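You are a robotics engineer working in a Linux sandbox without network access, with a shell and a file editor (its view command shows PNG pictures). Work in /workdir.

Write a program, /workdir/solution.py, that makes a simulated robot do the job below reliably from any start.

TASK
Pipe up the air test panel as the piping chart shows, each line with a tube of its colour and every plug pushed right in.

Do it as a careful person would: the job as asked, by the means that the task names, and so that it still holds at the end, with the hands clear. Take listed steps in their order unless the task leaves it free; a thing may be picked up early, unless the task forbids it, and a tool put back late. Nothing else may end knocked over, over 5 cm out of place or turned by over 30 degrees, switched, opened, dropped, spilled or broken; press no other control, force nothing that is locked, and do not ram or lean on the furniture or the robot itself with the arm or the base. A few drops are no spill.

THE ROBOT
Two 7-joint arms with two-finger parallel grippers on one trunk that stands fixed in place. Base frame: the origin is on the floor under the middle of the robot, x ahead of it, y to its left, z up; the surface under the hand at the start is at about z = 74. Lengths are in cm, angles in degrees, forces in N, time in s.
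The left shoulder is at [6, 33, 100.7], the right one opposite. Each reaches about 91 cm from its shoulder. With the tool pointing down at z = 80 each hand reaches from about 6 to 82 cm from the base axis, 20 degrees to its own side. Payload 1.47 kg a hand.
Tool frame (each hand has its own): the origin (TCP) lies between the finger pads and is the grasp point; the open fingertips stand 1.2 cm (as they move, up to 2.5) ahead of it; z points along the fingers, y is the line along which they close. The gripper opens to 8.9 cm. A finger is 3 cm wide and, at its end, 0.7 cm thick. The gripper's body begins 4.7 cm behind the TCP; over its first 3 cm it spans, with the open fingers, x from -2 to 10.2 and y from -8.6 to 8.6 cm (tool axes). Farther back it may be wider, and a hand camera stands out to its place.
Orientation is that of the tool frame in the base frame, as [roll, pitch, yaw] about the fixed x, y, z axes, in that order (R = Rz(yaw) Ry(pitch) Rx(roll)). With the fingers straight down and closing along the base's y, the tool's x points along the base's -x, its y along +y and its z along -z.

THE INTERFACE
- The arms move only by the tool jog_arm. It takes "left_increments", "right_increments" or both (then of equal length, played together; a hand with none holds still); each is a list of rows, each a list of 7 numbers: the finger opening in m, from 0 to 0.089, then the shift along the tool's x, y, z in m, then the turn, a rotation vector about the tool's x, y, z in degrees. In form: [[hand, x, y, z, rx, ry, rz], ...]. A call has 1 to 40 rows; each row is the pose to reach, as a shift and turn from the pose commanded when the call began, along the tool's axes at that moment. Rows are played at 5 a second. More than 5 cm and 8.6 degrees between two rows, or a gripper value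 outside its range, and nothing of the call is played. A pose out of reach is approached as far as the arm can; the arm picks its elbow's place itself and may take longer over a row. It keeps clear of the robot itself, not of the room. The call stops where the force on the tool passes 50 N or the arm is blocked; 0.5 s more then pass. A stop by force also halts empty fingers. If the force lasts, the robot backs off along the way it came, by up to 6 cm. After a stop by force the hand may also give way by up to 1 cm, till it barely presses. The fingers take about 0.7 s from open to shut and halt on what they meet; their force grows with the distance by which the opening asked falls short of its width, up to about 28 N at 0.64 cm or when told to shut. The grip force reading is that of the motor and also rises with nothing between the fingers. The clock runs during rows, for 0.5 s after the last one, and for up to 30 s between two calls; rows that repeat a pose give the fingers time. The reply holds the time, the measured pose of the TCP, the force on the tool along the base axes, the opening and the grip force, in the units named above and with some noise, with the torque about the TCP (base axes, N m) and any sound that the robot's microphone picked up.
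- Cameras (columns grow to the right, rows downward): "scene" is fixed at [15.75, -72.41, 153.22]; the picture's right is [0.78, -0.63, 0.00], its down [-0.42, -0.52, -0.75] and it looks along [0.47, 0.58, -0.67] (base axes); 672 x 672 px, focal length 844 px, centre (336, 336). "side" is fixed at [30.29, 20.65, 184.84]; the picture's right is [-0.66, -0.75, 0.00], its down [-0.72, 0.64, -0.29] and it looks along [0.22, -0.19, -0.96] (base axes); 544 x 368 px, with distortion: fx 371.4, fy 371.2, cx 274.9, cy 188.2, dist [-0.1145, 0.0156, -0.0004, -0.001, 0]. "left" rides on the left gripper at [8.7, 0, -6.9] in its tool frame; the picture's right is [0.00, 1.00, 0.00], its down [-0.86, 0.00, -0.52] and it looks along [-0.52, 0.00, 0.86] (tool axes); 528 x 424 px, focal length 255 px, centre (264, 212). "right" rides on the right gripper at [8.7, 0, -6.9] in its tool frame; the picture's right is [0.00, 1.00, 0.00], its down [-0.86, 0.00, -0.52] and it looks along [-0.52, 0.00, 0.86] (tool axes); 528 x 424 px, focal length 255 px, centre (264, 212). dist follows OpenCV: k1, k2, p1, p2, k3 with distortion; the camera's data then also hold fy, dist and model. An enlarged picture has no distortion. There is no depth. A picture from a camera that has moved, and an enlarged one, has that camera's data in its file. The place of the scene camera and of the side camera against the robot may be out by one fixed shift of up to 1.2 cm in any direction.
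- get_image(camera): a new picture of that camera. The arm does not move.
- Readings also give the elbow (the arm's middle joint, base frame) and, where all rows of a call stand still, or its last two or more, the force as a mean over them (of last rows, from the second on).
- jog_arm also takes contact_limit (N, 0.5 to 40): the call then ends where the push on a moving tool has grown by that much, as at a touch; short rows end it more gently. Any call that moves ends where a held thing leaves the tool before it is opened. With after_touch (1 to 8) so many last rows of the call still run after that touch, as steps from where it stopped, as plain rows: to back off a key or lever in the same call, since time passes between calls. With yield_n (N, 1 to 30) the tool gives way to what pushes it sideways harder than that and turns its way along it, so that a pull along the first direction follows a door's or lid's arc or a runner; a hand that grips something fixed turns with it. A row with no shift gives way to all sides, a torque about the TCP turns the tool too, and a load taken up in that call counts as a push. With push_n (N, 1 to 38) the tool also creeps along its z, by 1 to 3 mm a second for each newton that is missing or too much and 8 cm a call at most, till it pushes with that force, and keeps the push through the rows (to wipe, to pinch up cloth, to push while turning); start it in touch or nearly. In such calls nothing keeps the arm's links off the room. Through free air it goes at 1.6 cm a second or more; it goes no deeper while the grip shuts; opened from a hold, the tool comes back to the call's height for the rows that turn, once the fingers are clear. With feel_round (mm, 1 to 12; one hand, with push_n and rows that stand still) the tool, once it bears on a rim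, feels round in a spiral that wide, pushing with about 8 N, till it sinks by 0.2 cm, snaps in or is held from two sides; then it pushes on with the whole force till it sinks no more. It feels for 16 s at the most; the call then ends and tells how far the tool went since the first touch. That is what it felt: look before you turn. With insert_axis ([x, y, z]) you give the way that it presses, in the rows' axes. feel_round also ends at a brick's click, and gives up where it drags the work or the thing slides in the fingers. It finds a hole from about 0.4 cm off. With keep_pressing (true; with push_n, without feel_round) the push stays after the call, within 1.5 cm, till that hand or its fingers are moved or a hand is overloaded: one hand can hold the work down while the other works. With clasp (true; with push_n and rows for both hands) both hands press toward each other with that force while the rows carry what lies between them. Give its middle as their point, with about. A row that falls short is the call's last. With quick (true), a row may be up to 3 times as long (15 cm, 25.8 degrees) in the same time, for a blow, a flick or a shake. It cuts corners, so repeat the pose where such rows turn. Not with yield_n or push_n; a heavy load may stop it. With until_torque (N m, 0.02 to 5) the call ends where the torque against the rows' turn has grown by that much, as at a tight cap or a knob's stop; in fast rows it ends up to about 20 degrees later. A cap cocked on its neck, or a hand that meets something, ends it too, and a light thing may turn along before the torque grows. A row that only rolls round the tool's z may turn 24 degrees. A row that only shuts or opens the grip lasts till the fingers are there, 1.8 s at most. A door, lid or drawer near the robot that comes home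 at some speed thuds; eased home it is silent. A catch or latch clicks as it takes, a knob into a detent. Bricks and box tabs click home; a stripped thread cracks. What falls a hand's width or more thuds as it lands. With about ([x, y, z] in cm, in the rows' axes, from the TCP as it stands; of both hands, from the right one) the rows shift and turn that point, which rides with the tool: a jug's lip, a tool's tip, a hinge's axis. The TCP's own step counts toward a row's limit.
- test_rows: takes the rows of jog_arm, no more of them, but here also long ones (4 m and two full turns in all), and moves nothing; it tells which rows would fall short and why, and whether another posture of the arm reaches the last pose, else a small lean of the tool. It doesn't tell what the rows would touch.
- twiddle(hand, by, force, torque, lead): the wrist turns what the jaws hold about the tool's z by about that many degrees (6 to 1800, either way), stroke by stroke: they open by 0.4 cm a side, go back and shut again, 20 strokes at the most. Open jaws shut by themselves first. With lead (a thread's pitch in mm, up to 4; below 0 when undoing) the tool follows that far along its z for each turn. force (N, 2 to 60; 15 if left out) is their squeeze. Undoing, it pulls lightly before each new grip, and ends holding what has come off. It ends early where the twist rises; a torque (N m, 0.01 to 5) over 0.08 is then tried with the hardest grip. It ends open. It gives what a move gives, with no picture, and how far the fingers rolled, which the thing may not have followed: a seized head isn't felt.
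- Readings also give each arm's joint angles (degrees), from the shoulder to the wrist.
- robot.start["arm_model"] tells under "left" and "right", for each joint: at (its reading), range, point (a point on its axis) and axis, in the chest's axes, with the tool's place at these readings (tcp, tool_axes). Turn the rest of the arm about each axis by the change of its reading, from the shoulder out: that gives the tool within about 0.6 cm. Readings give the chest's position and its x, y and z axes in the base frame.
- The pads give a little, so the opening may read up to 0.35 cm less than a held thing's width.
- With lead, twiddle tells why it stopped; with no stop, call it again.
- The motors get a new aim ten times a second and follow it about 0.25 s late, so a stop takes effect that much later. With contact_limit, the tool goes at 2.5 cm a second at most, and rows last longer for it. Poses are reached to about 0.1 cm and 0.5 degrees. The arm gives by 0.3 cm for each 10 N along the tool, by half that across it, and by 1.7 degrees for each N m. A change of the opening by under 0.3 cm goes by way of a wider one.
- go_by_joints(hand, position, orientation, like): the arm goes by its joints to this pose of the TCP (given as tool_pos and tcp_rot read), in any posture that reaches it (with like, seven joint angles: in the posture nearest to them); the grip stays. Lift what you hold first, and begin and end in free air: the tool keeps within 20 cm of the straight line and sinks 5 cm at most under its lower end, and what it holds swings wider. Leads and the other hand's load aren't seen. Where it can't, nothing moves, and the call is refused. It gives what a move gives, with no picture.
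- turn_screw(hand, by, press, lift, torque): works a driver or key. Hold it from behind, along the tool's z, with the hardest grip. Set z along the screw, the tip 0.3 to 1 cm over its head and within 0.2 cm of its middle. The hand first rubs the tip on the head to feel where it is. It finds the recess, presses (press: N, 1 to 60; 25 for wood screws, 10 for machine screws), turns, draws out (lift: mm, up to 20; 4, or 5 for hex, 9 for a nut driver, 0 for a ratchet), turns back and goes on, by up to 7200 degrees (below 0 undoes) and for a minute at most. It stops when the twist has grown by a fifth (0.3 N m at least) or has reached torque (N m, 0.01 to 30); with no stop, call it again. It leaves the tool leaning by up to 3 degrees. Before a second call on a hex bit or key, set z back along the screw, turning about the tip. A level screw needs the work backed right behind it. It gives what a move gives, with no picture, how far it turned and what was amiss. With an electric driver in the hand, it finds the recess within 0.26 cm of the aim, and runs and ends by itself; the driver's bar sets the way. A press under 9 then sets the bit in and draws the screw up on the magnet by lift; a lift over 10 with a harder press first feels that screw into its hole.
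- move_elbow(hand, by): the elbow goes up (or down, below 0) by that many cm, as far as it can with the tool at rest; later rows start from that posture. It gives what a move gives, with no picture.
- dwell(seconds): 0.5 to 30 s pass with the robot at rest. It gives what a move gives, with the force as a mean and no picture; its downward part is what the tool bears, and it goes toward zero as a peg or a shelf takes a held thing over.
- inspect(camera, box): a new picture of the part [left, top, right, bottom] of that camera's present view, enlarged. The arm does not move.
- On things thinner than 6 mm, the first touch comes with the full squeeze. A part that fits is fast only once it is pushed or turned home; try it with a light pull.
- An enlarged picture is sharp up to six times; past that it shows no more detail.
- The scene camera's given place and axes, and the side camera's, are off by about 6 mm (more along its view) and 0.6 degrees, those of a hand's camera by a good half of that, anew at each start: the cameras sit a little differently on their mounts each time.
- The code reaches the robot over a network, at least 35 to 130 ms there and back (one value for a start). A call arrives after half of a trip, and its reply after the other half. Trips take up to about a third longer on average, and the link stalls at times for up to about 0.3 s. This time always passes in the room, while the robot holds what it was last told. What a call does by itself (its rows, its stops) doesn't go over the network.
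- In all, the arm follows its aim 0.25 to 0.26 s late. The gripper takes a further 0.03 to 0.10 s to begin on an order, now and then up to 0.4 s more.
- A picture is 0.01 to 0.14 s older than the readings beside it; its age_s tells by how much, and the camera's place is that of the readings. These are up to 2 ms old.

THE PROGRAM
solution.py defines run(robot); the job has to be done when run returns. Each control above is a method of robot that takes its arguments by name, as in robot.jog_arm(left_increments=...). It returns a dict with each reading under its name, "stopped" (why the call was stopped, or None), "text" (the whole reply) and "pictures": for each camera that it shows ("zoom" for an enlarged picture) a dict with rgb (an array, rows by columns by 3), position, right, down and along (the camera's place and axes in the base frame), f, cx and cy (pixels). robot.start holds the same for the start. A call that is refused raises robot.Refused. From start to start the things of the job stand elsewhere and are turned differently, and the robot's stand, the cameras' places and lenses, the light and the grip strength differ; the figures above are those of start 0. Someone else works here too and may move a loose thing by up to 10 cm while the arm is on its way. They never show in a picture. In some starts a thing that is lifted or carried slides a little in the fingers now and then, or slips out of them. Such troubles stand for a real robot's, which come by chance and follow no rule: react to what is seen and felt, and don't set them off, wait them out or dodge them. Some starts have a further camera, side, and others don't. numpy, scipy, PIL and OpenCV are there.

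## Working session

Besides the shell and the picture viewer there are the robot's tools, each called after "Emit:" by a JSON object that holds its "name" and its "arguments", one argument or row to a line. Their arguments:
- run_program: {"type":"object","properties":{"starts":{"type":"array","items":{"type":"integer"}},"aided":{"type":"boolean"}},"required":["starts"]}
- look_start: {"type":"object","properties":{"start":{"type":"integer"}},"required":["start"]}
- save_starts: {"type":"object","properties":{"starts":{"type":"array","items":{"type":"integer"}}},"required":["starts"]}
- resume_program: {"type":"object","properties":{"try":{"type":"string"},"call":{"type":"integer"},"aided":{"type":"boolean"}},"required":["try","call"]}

Start 0 reads:
clock: 0.0
left_tool_pos: [36.68, 13.73, 109.25]
left_tcp_rot: [-180.0, 0.0, 180.0]
left_contact_force: [1.4, 0.5, -0.1]
left_torque: [0.0, 0.01, -0.01]
left_finger_gap: 8.91
left_finger_force: 0.1
left_joint angles: [61.2, -24.6, -22.6, 118.1, -9.2, 84.9, -138.7]
left_elbow: [3.93, 40.87, 129.32]
right_tool_pos: [35.88, -15.7, 109.81]
right_tcp_rot: [180.0, 0.0, 180.0]
right_contact_force: [0.7, 0.4, 0.7]
right_torque: [-0.03, -0.01, 0.01]
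right_finger_gap: 8.88
right_finger_force: 0.0
right_joint angles: [64.4, -29.0, -25.3, 119.5, -12.0, 87.1, -137.5]
right_elbow: [3.67, -43.04, 128.61]
chest position: [-0.01, -0.01, 100.69]
chest axes: [[1.0, 0.0, 0.0], [0.0, 1.0, 0.0], [0.0, 0.0, 1.0]]
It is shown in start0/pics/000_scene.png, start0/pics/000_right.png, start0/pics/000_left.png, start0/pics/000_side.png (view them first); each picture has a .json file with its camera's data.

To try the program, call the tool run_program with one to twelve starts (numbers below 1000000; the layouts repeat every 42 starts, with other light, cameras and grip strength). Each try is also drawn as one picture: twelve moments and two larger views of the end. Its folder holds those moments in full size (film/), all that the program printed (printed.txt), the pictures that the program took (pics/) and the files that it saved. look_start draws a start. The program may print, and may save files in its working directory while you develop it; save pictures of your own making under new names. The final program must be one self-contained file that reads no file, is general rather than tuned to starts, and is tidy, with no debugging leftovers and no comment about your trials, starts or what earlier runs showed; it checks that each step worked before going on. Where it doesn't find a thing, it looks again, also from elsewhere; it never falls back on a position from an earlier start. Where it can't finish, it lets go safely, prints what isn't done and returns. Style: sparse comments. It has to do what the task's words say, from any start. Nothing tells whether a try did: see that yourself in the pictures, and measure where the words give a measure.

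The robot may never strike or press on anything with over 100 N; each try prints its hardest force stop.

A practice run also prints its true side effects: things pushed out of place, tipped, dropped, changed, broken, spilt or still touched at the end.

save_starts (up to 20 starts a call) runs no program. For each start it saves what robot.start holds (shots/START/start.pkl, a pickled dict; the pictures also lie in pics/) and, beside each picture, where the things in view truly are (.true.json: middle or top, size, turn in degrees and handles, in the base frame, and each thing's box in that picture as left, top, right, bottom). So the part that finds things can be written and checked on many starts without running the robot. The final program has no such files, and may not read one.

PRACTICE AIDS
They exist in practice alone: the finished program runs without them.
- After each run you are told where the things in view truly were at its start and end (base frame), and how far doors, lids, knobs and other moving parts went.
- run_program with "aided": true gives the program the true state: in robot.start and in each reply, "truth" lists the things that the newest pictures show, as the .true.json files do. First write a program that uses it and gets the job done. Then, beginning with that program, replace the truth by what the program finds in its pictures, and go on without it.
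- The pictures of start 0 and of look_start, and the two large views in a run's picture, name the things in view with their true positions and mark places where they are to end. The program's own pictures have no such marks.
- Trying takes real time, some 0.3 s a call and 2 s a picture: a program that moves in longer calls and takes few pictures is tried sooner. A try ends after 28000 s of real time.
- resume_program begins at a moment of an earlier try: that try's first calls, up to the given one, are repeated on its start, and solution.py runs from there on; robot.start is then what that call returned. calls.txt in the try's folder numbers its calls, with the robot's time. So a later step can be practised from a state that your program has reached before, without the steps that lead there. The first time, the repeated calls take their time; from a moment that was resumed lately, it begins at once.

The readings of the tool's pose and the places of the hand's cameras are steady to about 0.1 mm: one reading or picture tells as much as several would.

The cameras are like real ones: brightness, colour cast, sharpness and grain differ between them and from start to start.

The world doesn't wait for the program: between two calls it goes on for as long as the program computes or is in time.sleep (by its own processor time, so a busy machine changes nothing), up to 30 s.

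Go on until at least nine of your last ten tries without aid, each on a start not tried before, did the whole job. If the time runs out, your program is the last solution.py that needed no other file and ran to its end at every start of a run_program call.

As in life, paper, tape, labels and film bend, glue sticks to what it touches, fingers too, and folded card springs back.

```bash
cd /workdir; ls -laR . | head -60; cat start0/pics/*.json; nproc; free -g; python3 -V; pip list 2>/dev/null
```

```text
.:
total 16
drwxr-xr-x  4 agent agent 4096 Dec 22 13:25 .
drwxr-xr-x 22 root  root  4096 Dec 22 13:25 ..
drwxr-xr-x  2 agent agent 4096 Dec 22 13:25 pics
drwxr-xr-x  3 agent agent 4096 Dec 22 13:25 start0

./pics:
total 8
drwxr-xr-x 2 agent agent 4096 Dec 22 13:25 .
drwxr-xr-x 4 agent agent 4096 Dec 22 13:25 ..

./start0:
total 12
drwxr-xr-x 3 agent agent 4096 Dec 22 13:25 .
drwxr-xr-x 4 agent agent 4096 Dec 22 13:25 ..
drwxr-xr-x 2 agent agent 4096 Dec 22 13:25 pics

./start0/pics:
total 1652
drwxr-xr-x 2 agent agent   4096 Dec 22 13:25 .
drwxr-xr-x 3 agent agent   4096 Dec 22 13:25 ..
-rw-r--r-- 1 agent agent    194 Jan  1  1970 000_left.json
-rw-r--r-- 1 agent agent 319642 Jan  1  1970 000_left.png
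-rw-r--r-- 1 agent agent    194 Jan  1  1970 000_right.json
-rw-r--r-- 1 agent agent 312193 Jan  1  1970 000_right.png
-rw-r--r-- 1 agent agent    196 Jan  1  1970 000_scene.json
-rw-r--r-- 1 agent agent 714614 Jan  1  1970 000_scene.png
-rw-r--r-- 1 agent agent    276 Jan  1  1970 000_side.json
-rw-r--r-- 1 agent agent 308439 Jan  1  1970 000_side.png
{"position": [28.01, 13.71, 116.18], "right": [-0.0004, 1.0, -0.0001], "down": [0.8559, 0.0004, 0.5171], "along": [0.5171, 0.0001, -0.8559], "f": 255.1, "cx": 264.0, "cy": 212.0, "age_s": 0.026}{"position": [27.22, -15.72, 116.66], "right": [-0.0001, 1.0, -0.0004], "down": [0.856, 0.0002, 0.5171], "along": [0.5171, -0.0002, -0.856], "f": 255.1, "cx": 264.0, "cy": 212.0, "age_s": 0.022}{"position": [15.75, -72.41, 153.22], "right": [0.7781, -0.6281, 0.0], "down": [-0.418, -0.5178, -0.7464], "along": [0.4688, 0.5808, -0.6655], "f": 843.5, "cx": 336.0, "cy": 336.0, "age_s": 0.101}{"position": [30.29, 20.65, 184.84], "right": [-0.6647, -0.7472, 0.0], "down": [-0.7153, 0.6364, -0.2887], "along": [0.2157, -0.1919, -0.9574], "f": 371.4, "cx": 274.9, "cy": 188.2, "fy": 371.2, "dist": [-0.1145, 0.0156, -0.0004, -0.001, 0], "model": "radial", "age_s": 0.069}2
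               total        used        free      shared  buff/cache   available
Mem:               3           0           3           0           0           3
Swap:              0           0           0
Python 3.13.15
```

View /workdir/start0/pics/000_scene.png

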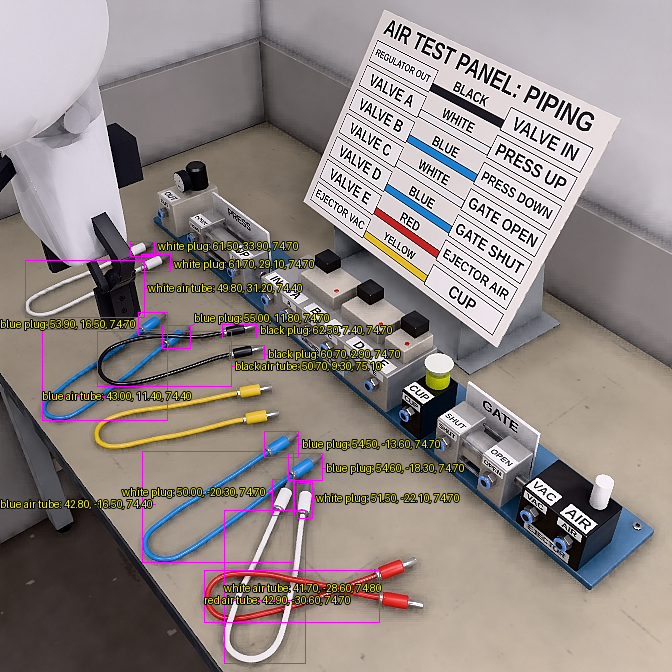

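View /workdir/start0/pics/000_right.png

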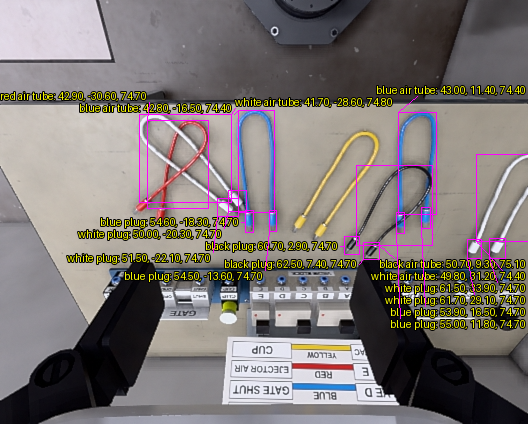

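View /workdir/start0/pics/000_left.png

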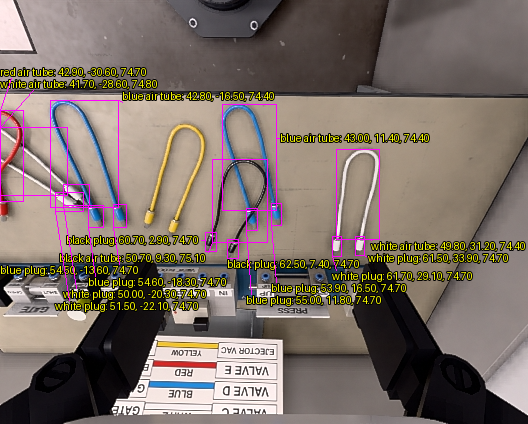

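View /workdir/start0/pics/000_side.png

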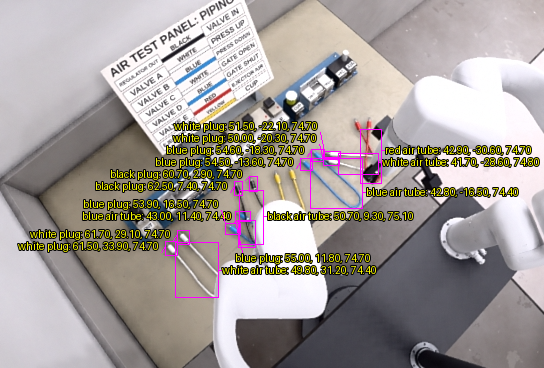

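Emit:
{"name": "save_starts", "arguments": {
  "starts": [0,1,2,3,4,5,6,7,8,9,10,11,12,13,14,15,16,17,18,19]
}}

```text
shots/0: start.pkl, pics/000_scene.true.json, pics/000_right.true.json, pics/000_left.true.json, pics/000_side.true.json
shots/1: start.pkl, pics/000_scene.true.json, pics/000_right.true.json, pics/000_left.true.json, pics/000_side.true.json
shots/2: start.pkl, pics/000_scene.true.json, pics/000_right.true.json, pics/000_left.true.json, pics/000_side.true.json
shots/3: start.pkl, pics/000_scene.true.json, pics/000_right.true.json, pics/000_left.true.json, pics/000_side.true.json
shots/4: start.pkl, pics/000_scene.true.json, pics/000_right.true.json, pics/000_left.true.json, pics/000_side.true.json
shots/5: start.pkl, pics/000_scene.true.json, pics/000_right.true.json, pics/000_left.true.json, pics/000_side.true.json
shots/6: start.pkl, pics/000_scene.true.json, pics/000_right.true.json, pics/000_left.true.json, pics/000_side.true.json
shots/7: start.pkl, pics/000_scene.true.json, pics/000_right.true.json, pics/000_left.true.json, pics/000_side.true.json
shots/8: start.pkl, pics/000_scene.true.json, pics/000_right.true.json, pics/000_left.true.json, pics/000_side.true.json
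shots/9: start.pkl, pics/000_scene.true.json, pics/000_right.true.json, pics/000_left.true.json, pics/000_side.true.json
shots/10: start.pkl, pics/000_scene.true.json, pics/000_right.true.json, pics/000_left.true.json, pics/000_side.true.json
shots/11: start.pkl, pics/000_scene.true.json, pics/000_right.true.json, pics/000_left.true.json, pics/000_side.true.json
shots/12: start.pkl, pics/000_scene.true.json, pics/000_right.true.json, pics/000_left.true.json, pics/000_side.true.json
shots/13: start.pkl, pics/000_scene.true.json, pics/000_right.true.json, pics/000_left.true.json, pics/000_side.true.json
shots/14: start.pkl, pics/000_scene.true.json, pics/000_right.true.json, pics/000_left.true.json, pics/000_side.true.json
shots/15: start.pkl, pics/000_scene.true.json, pics/000_right.true.json, pics/000_left.true.json, pics/000_side.true.json
shots/16: start.pkl, pics/000_scene.true.json, pics/000_right.true.json, pics/000_left.true.json, pics/000_side.true.json
shots/17: start.pkl, pics/000_scene.true.json, pics/000_right.true.json, pics/000_left.true.json, pics/000_side.true.json
shots/18: start.pkl, pics/000_scene.true.json, pics/000_right.true.json, pics/000_left.true.json, pics/000_side.true.json
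shots/19: start.pkl, pics/000_scene.true.json, pics/000_right.true.json, pics/000_left.true.json, pics/000_side.true.json
```

Emit:
{"name": "save_starts", "arguments": {
  "starts": [20,21,22,23,24,25,26,27,28,29,30,31,32,33,34,35,36,37,38,39]
}}

```text
shots/20: start.pkl, pics/000_scene.true.json, pics/000_right.true.json, pics/000_left.true.json, pics/000_side.true.json
shots/21: start.pkl, pics/000_scene.true.json, pics/000_right.true.json, pics/000_left.true.json, pics/000_side.true.json
shots/22: start.pkl, pics/000_scene.true.json, pics/000_right.true.json, pics/000_left.true.json, pics/000_side.true.json
shots/23: start.pkl, pics/000_scene.true.json, pics/000_right.true.json, pics/000_left.true.json, pics/000_side.true.json
shots/24: start.pkl, pics/000_scene.true.json, pics/000_right.true.json, pics/000_left.true.json, pics/000_side.true.json
shots/25: start.pkl, pics/000_scene.true.json, pics/000_right.true.json, pics/000_left.true.json, pics/000_side.true.json
shots/26: start.pkl, pics/000_scene.true.json, pics/000_right.true.json, pics/000_left.true.json, pics/000_side.true.json
shots/27: start.pkl, pics/000_scene.true.json, pics/000_right.true.json, pics/000_left.true.json, pics/000_side.true.json
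shots/28: start.pkl, pics/000_scene.true.json, pics/000_right.true.json, pics/000_left.true.json, pics/000_side.true.json
shots/29: start.pkl, pics/000_scene.true.json, pics/000_right.true.json, pics/000_left.true.json, pics/000_side.true.json
shots/30: start.pkl, pics/000_scene.true.json, pics/000_right.true.json, pics/000_left.true.json, pics/000_side.true.json
shots/31: start.pkl, pics/000_scene.true.json, pics/000_right.true.json, pics/000_left.true.json, pics/000_side.true.json
shots/32: start.pkl, pics/000_scene.true.json, pics/000_right.true.json, pics/000_left.true.json, pics/000_side.true.json
shots/33: start.pkl, pics/000_scene.true.json, pics/000_right.true.json, pics/000_left.true.json, pics/000_side.true.json
shots/34: start.pkl, pics/000_scene.true.json, pics/000_right.true.json, pics/000_left.true.json, pics/000_side.true.json
shots/35: start.pkl, pics/000_scene.true.json, pics/000_right.true.json, pics/000_left.true.json, pics/000_side.true.json
shots/36: start.pkl, pics/000_scene.true.json, pics/000_right.true.json, pics/000_left.true.json, pics/000_side.true.json
shots/37: start.pkl, pics/000_scene.true.json, pics/000_right.true.json, pics/000_left.true.json, pics/000_side.true.json
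shots/38: start.pkl, pics/000_scene.true.json, pics/000_right.true.json, pics/000_left.true.json, pics/000_side.true.json
shots/39: start.pkl, pics/000_scene.true.json, pics/000_right.true.json, pics/000_left.true.json, pics/000_side.true.json
```

View /workdir/w/a.png

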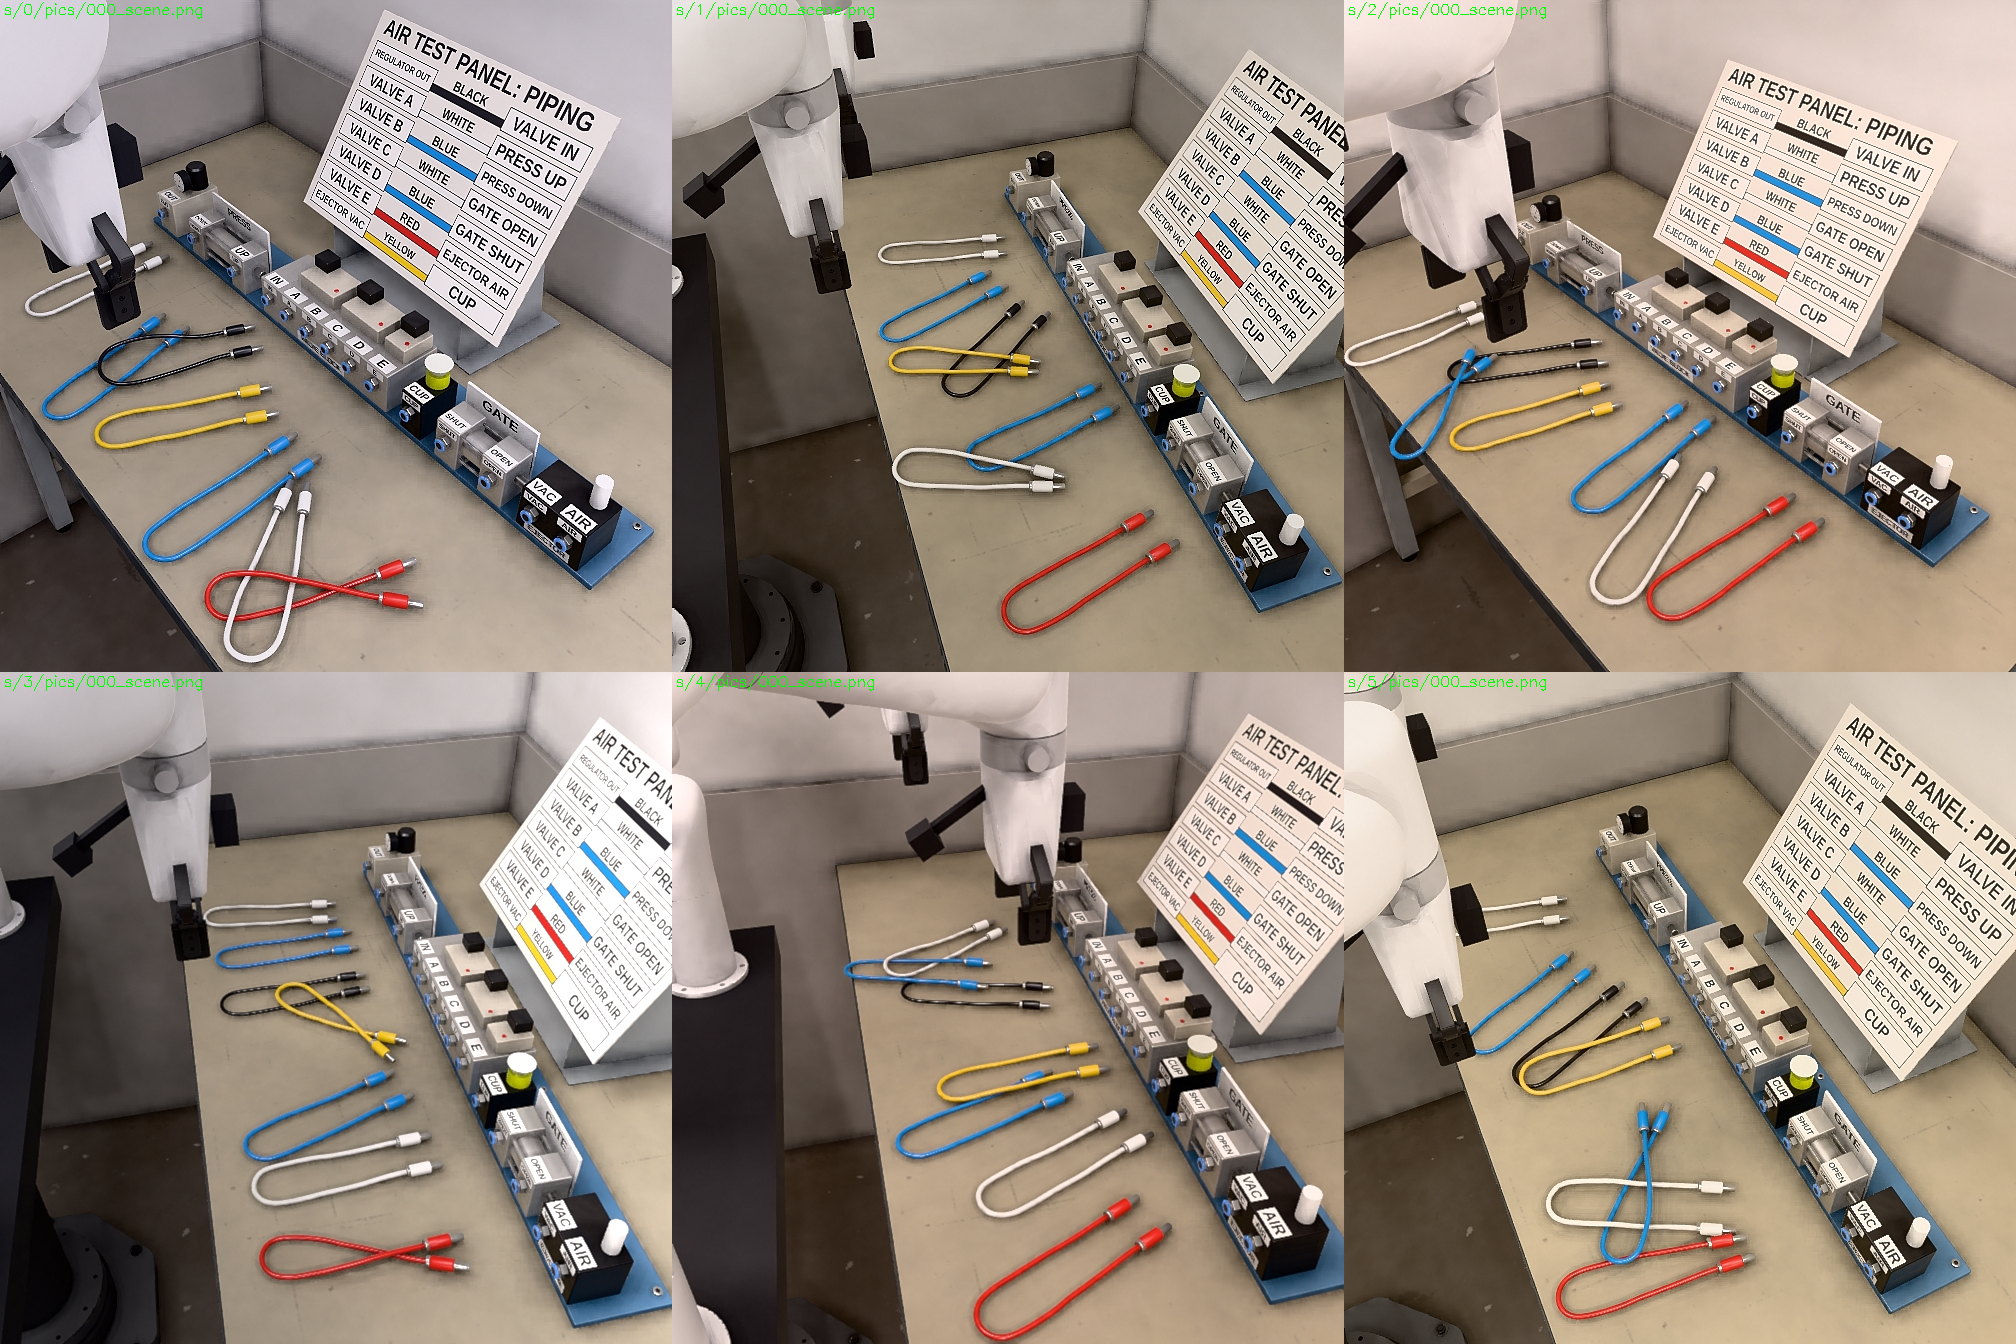

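Emit:
{"name": "save_starts", "arguments": {
  "starts": [40,41,42,43]
}}

```text
shots/40: start.pkl, pics/000_scene.true.json, pics/000_right.true.json, pics/000_left.true.json, pics/000_side.true.json
shots/41: start.pkl, pics/000_scene.true.json, pics/000_right.true.json, pics/000_left.true.json, pics/000_side.true.json
shots/42: start.pkl, pics/000_scene.true.json, pics/000_right.true.json, pics/000_left.true.json, pics/000_side.true.json
shots/43: start.pkl, pics/000_scene.true.json, pics/000_right.true.json, pics/000_left.true.json, pics/000_side.true.json
```

```bash
cd /workdir; python3 w/mont.py w/a.png 4 0.72 shots/{6,7,8,9,10,11,12,13,14,15,16,17}/pics/000_scene.png;  python3 w/mont.py w/b.png 4 0.72 shots/{18,19,20,21,22,23,24,25,26,27,28,29}/pics/000_scene.png; python3 w/mont.py w/c.png 4 0.72 shots/{30,31,32,33,34,35,36,37,38,39,40,41}/pics/000_scene.png
```

```text
(no output)
```

View /workdir/w/a.png

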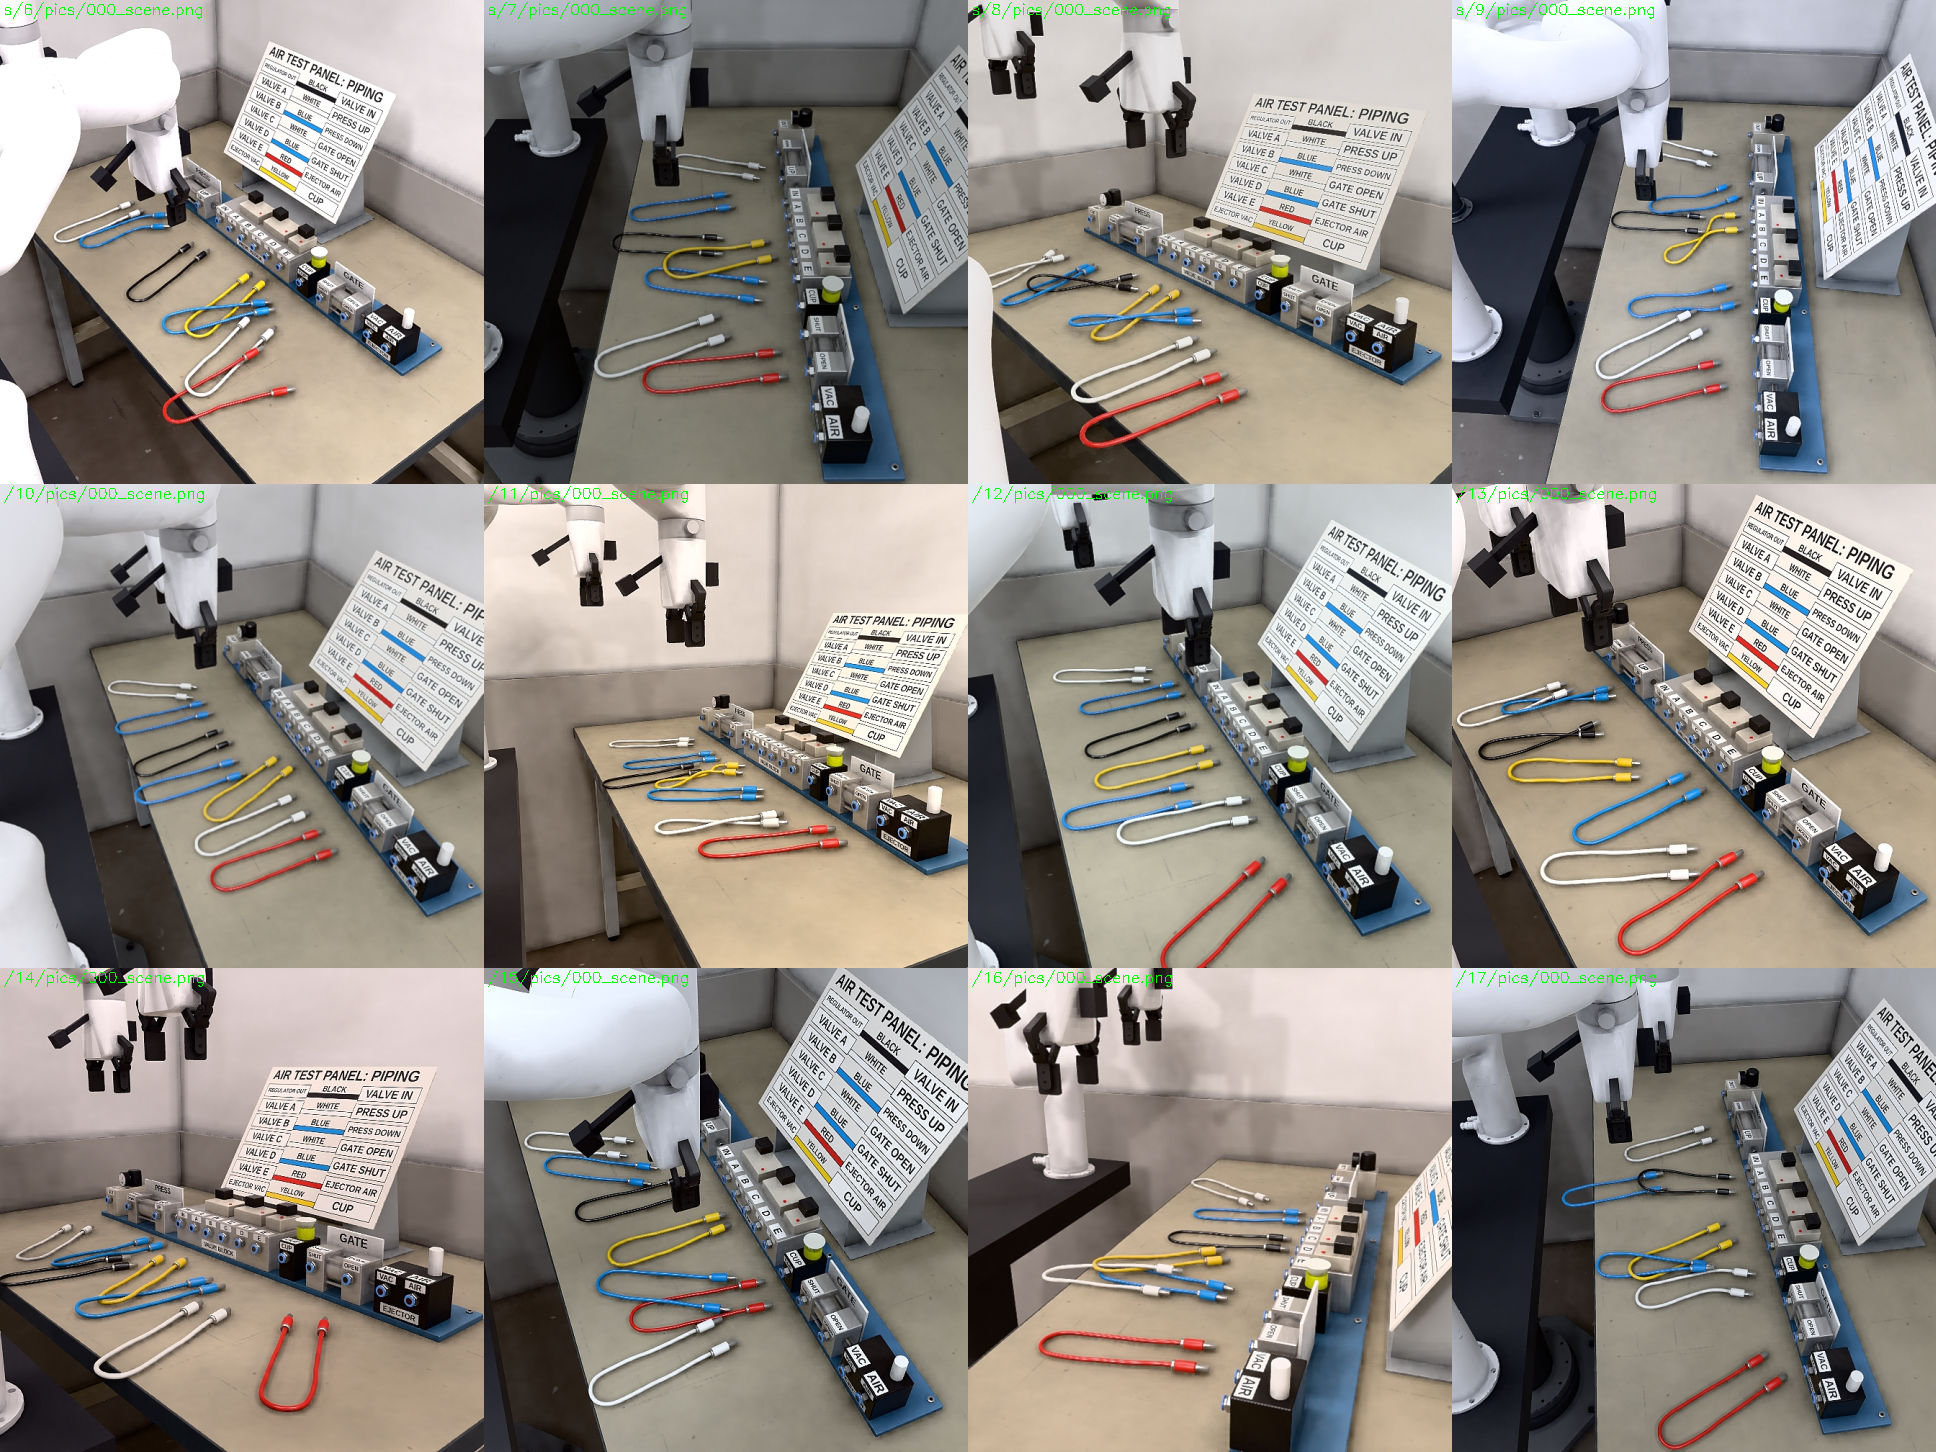

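View /workdir/w/b.png

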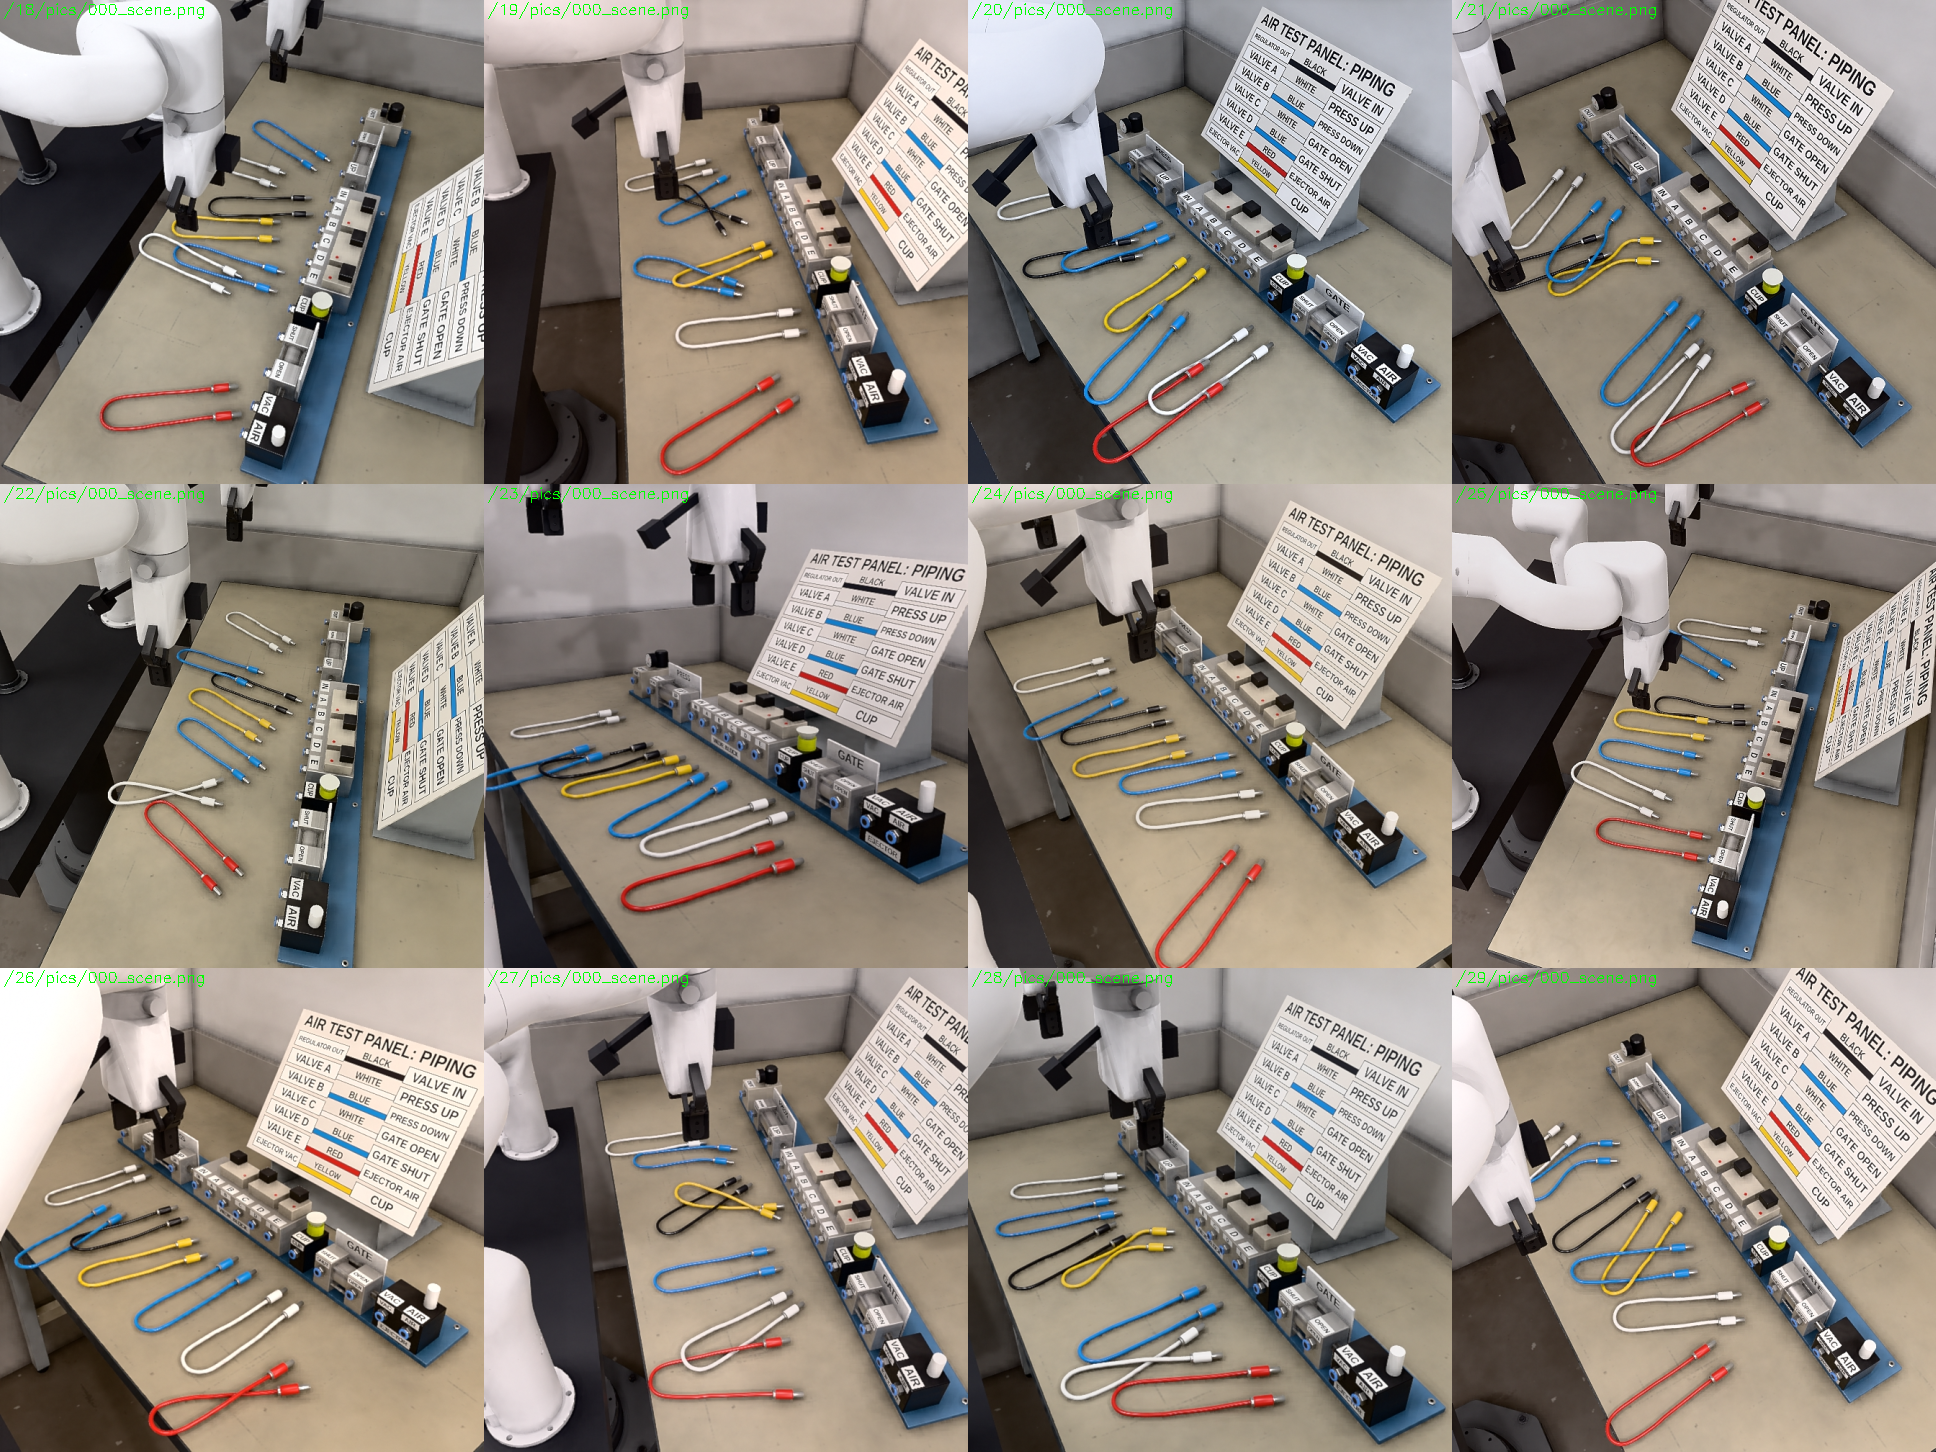

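View /workdir/w/c.png

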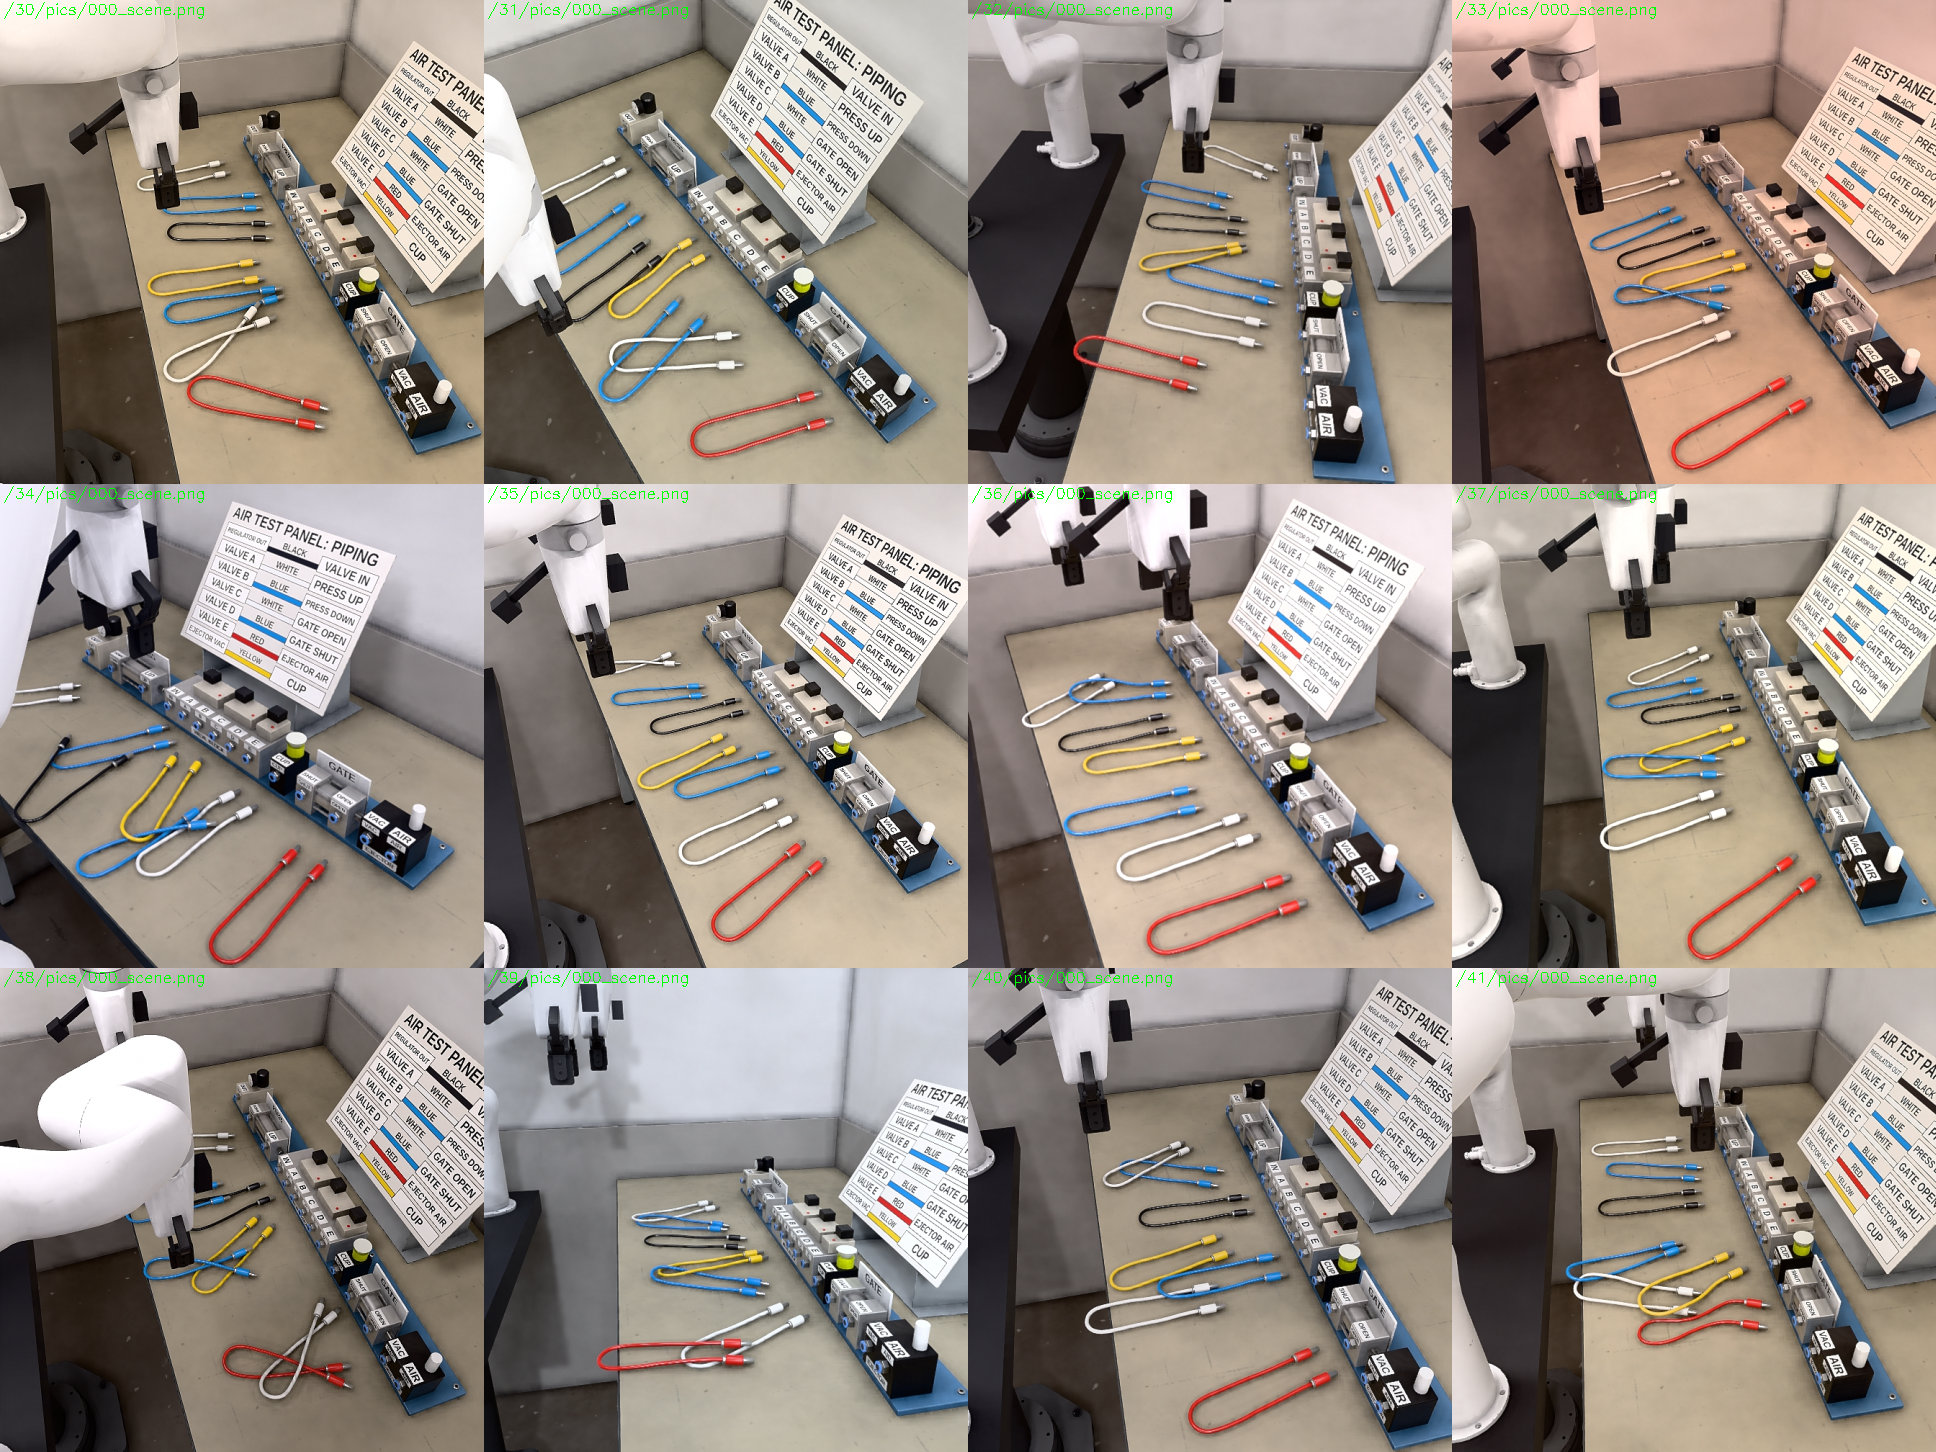

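```bash
cd /workdir; cat > w/kin.py <<'E'
import numpy as np, pickle
from scipy.spatial.transform import Rotation as Rot
class Kin:
    def __init__(s,m,chest):
        s.at=np.radians(m['at']); s.rng=np.radians(m['range']); s.p=np.array(m['point'])+chest; s.a=np.array(m['axis']); s.a/=np.linalg.norm(s.a,axis=1)[:,None]
        s.t=np.array(m['tcp'])+chest; s.R=np.array(m['tool_axes']).T
    def fk(s,q):
        R=np.eye(3); t=np.zeros(3); P=[];A=[]
        for i in range(7):
            P.append(R@s.p[i]+t);A.append(R@s.a[i])
            r=Rot.from_rotvec(s.a[i]*(q[i]-s.at[i])).as_matrix()
            t=t+R@(s.p[i]-r@s.p[i]); R=R@r
        return R@s.t+t,R@s.R,np.array(P),np.array(A)
    def ik(s,p,R,q=None):
        q=s.at.copy() if q is None else q.copy()
        for it in range(150):
            t,r,P,A=s.fk(q)
            e=np.r_[p-t,30*Rot.from_matrix(R@r.T).as_rotvec()]
            if np.linalg.norm(e)<.02: break
            J=np.vstack([np.cross(A,t-P).T,30*A.T])
            d=J.T@np.linalg.solve(J@J.T+4*np.eye(6),e); d*=min(1,.2/np.abs(d).max())
            q=np.clip(q+d,s.rng[:,0],s.rng[:,1])
        return q,np.linalg.norm(e)
if __name__=='__main__':
  for st in (0,1,7,16,39):
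    d=pickle.load(open(f'shots/{st}/start.pkl','rb'))
    print(st,d['chest position'],d['left_tool_pos'],d['right_tool_pos'],d['left_tcp_rot'],d['arm_model']['left']['point'][0],d['pictures']['left']['f'],d['pictures']['left']['rgb'].shape,d['pictures']['left'].keys(),d['pictures'].keys())
  d=pickle.load(open('shots/0/start.pkl','rb'))
  k=Kin(d['arm_model']['left'],np.array(d['chest position']))
  for tilt in (0,10,15,20,30,45):
    R=Rot.from_euler('y',-tilt,degrees=True).as_matrix()@np.diag([-1,1,-1.])
    out=[]
    for y in (33,15,0,-10):
        q=None;best=0
        for x in np.arange(50,100,1.):
            q,e=k.ik(np.array([x,y,78]),R,q)
            if e<.1: best=x
            else: break
        out.append(best)
    print(tilt,out)
E
python3 w/kin.py
cat > solution.py <<'E'
import numpy as np, time
from scipy.spatial.transform import Rotation as Rot
def run(robot):
    t=time.time()
    for cam,box in (('scene',[250,250,400,400]),('scene',[380,350,530,500]),('scene',[490,450,640,600]),('scene',[145,150,295,300]),('scene',[340,530,452,642])):
        r=robot.inspect(camera=cam,box=box); p=r['pictures']['zoom']
        print(time.time()-t,{a:(b if a!='rgb' else b.shape) for a,b in p.items()}, r['clock'])
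    r=robot.jog_arm(left_increments=[[0.02,0,0,0.01*i,0,0,0] for i in range(1,11)])
    print(time.time()-t,r['text'],r['pictures'].keys(),r.keys())
    r=robot.dwell(seconds=10)
    print(time.time()-t,r['text'],r['pictures'].keys())
    r=robot.test_rows(left_increments=[[0.02,-0.5,0,0.01*i,0,0,0] for i in range(1,3)])
    print(time.time()-t,r)
    r=robot.get_image(camera='left')
    print(time.time()-t,r['text'])
E
```

```text
0 [-0.01, -0.01, 100.69] [36.68, 13.73, 109.25] [35.88, -15.7, 109.81] [-180.0, 0.0, 180.0] [6.0, 33.0, 0.0] 255.1 (424, 528, 3) dict_keys(['position', 'right', 'down', 'along', 'f', 'cx', 'cy', 'age_s', 'rgb']) dict_keys(['scene', 'right', 'left', 'side'])
1 [0.01, -0.0, 100.7] [42.15, 19.1, 105.72] [35.5, -16.56, 109.8] [-180.0, 0.0, -180.0] [6.0, 33.0, 0.0] 255.1 (424, 528, 3) dict_keys(['position', 'right', 'down', 'along', 'f', 'cx', 'cy', 'age_s', 'rgb']) dict_keys(['scene', 'right', 'left', 'side'])
7 [-0.01, -0.01, 100.71] [38.2, 8.62, 106.62] [41.94, -26.14, 107.15] [180.0, 0.0, 180.0] [6.0, 33.0, 0.0] 255.1 (424, 528, 3) dict_keys(['position', 'right', 'down', 'along', 'f', 'cx', 'cy', 'age_s', 'rgb']) dict_keys(['scene', 'right', 'left', 'side'])
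16 [0.01, 0.0, 100.7] [37.21, 12.19, 109.23] [41.26, -21.0, 105.8] [180.0, 0.0, 180.0] [6.0, 33.0, 0.0] 255.1 (424, 528, 3) dict_keys(['position', 'right', 'down', 'along', 'f', 'cx', 'cy', 'age_s', 'rgb']) dict_keys(['scene', 'right', 'left', 'side'])
39 [0.0, 0.01, 100.7] [37.08, 12.57, 111.87] [33.24, -20.7, 113.49] [-180.0, 0.0, 180.0] [6.0, 33.0, 0.0] 255.1 (424, 528, 3) dict_keys(['position', 'right', 'down', 'along', 'f', 'cx', 'cy', 'age_s', 'rgb']) dict_keys(['scene', 'right', 'left', 'side'])
0 [np.float64(78.0), np.float64(76.0), np.float64(70.0), np.float64(64.0)]
10 [np.float64(82.0), np.float64(80.0), np.float64(74.0), np.float64(68.0)]
15 [np.float64(84.0), np.float64(82.0), np.float64(76.0), np.float64(70.0)]
20 [np.float64(86.0), np.float64(84.0), np.float64(78.0), np.float64(72.0)]
30 [np.float64(89.0), np.float64(87.0), np.float64(81.0), np.float64(75.0)]
45 [np.float64(83.0), np.float64(80.0), np.float64(85.0), np.float64(79.0)]
```

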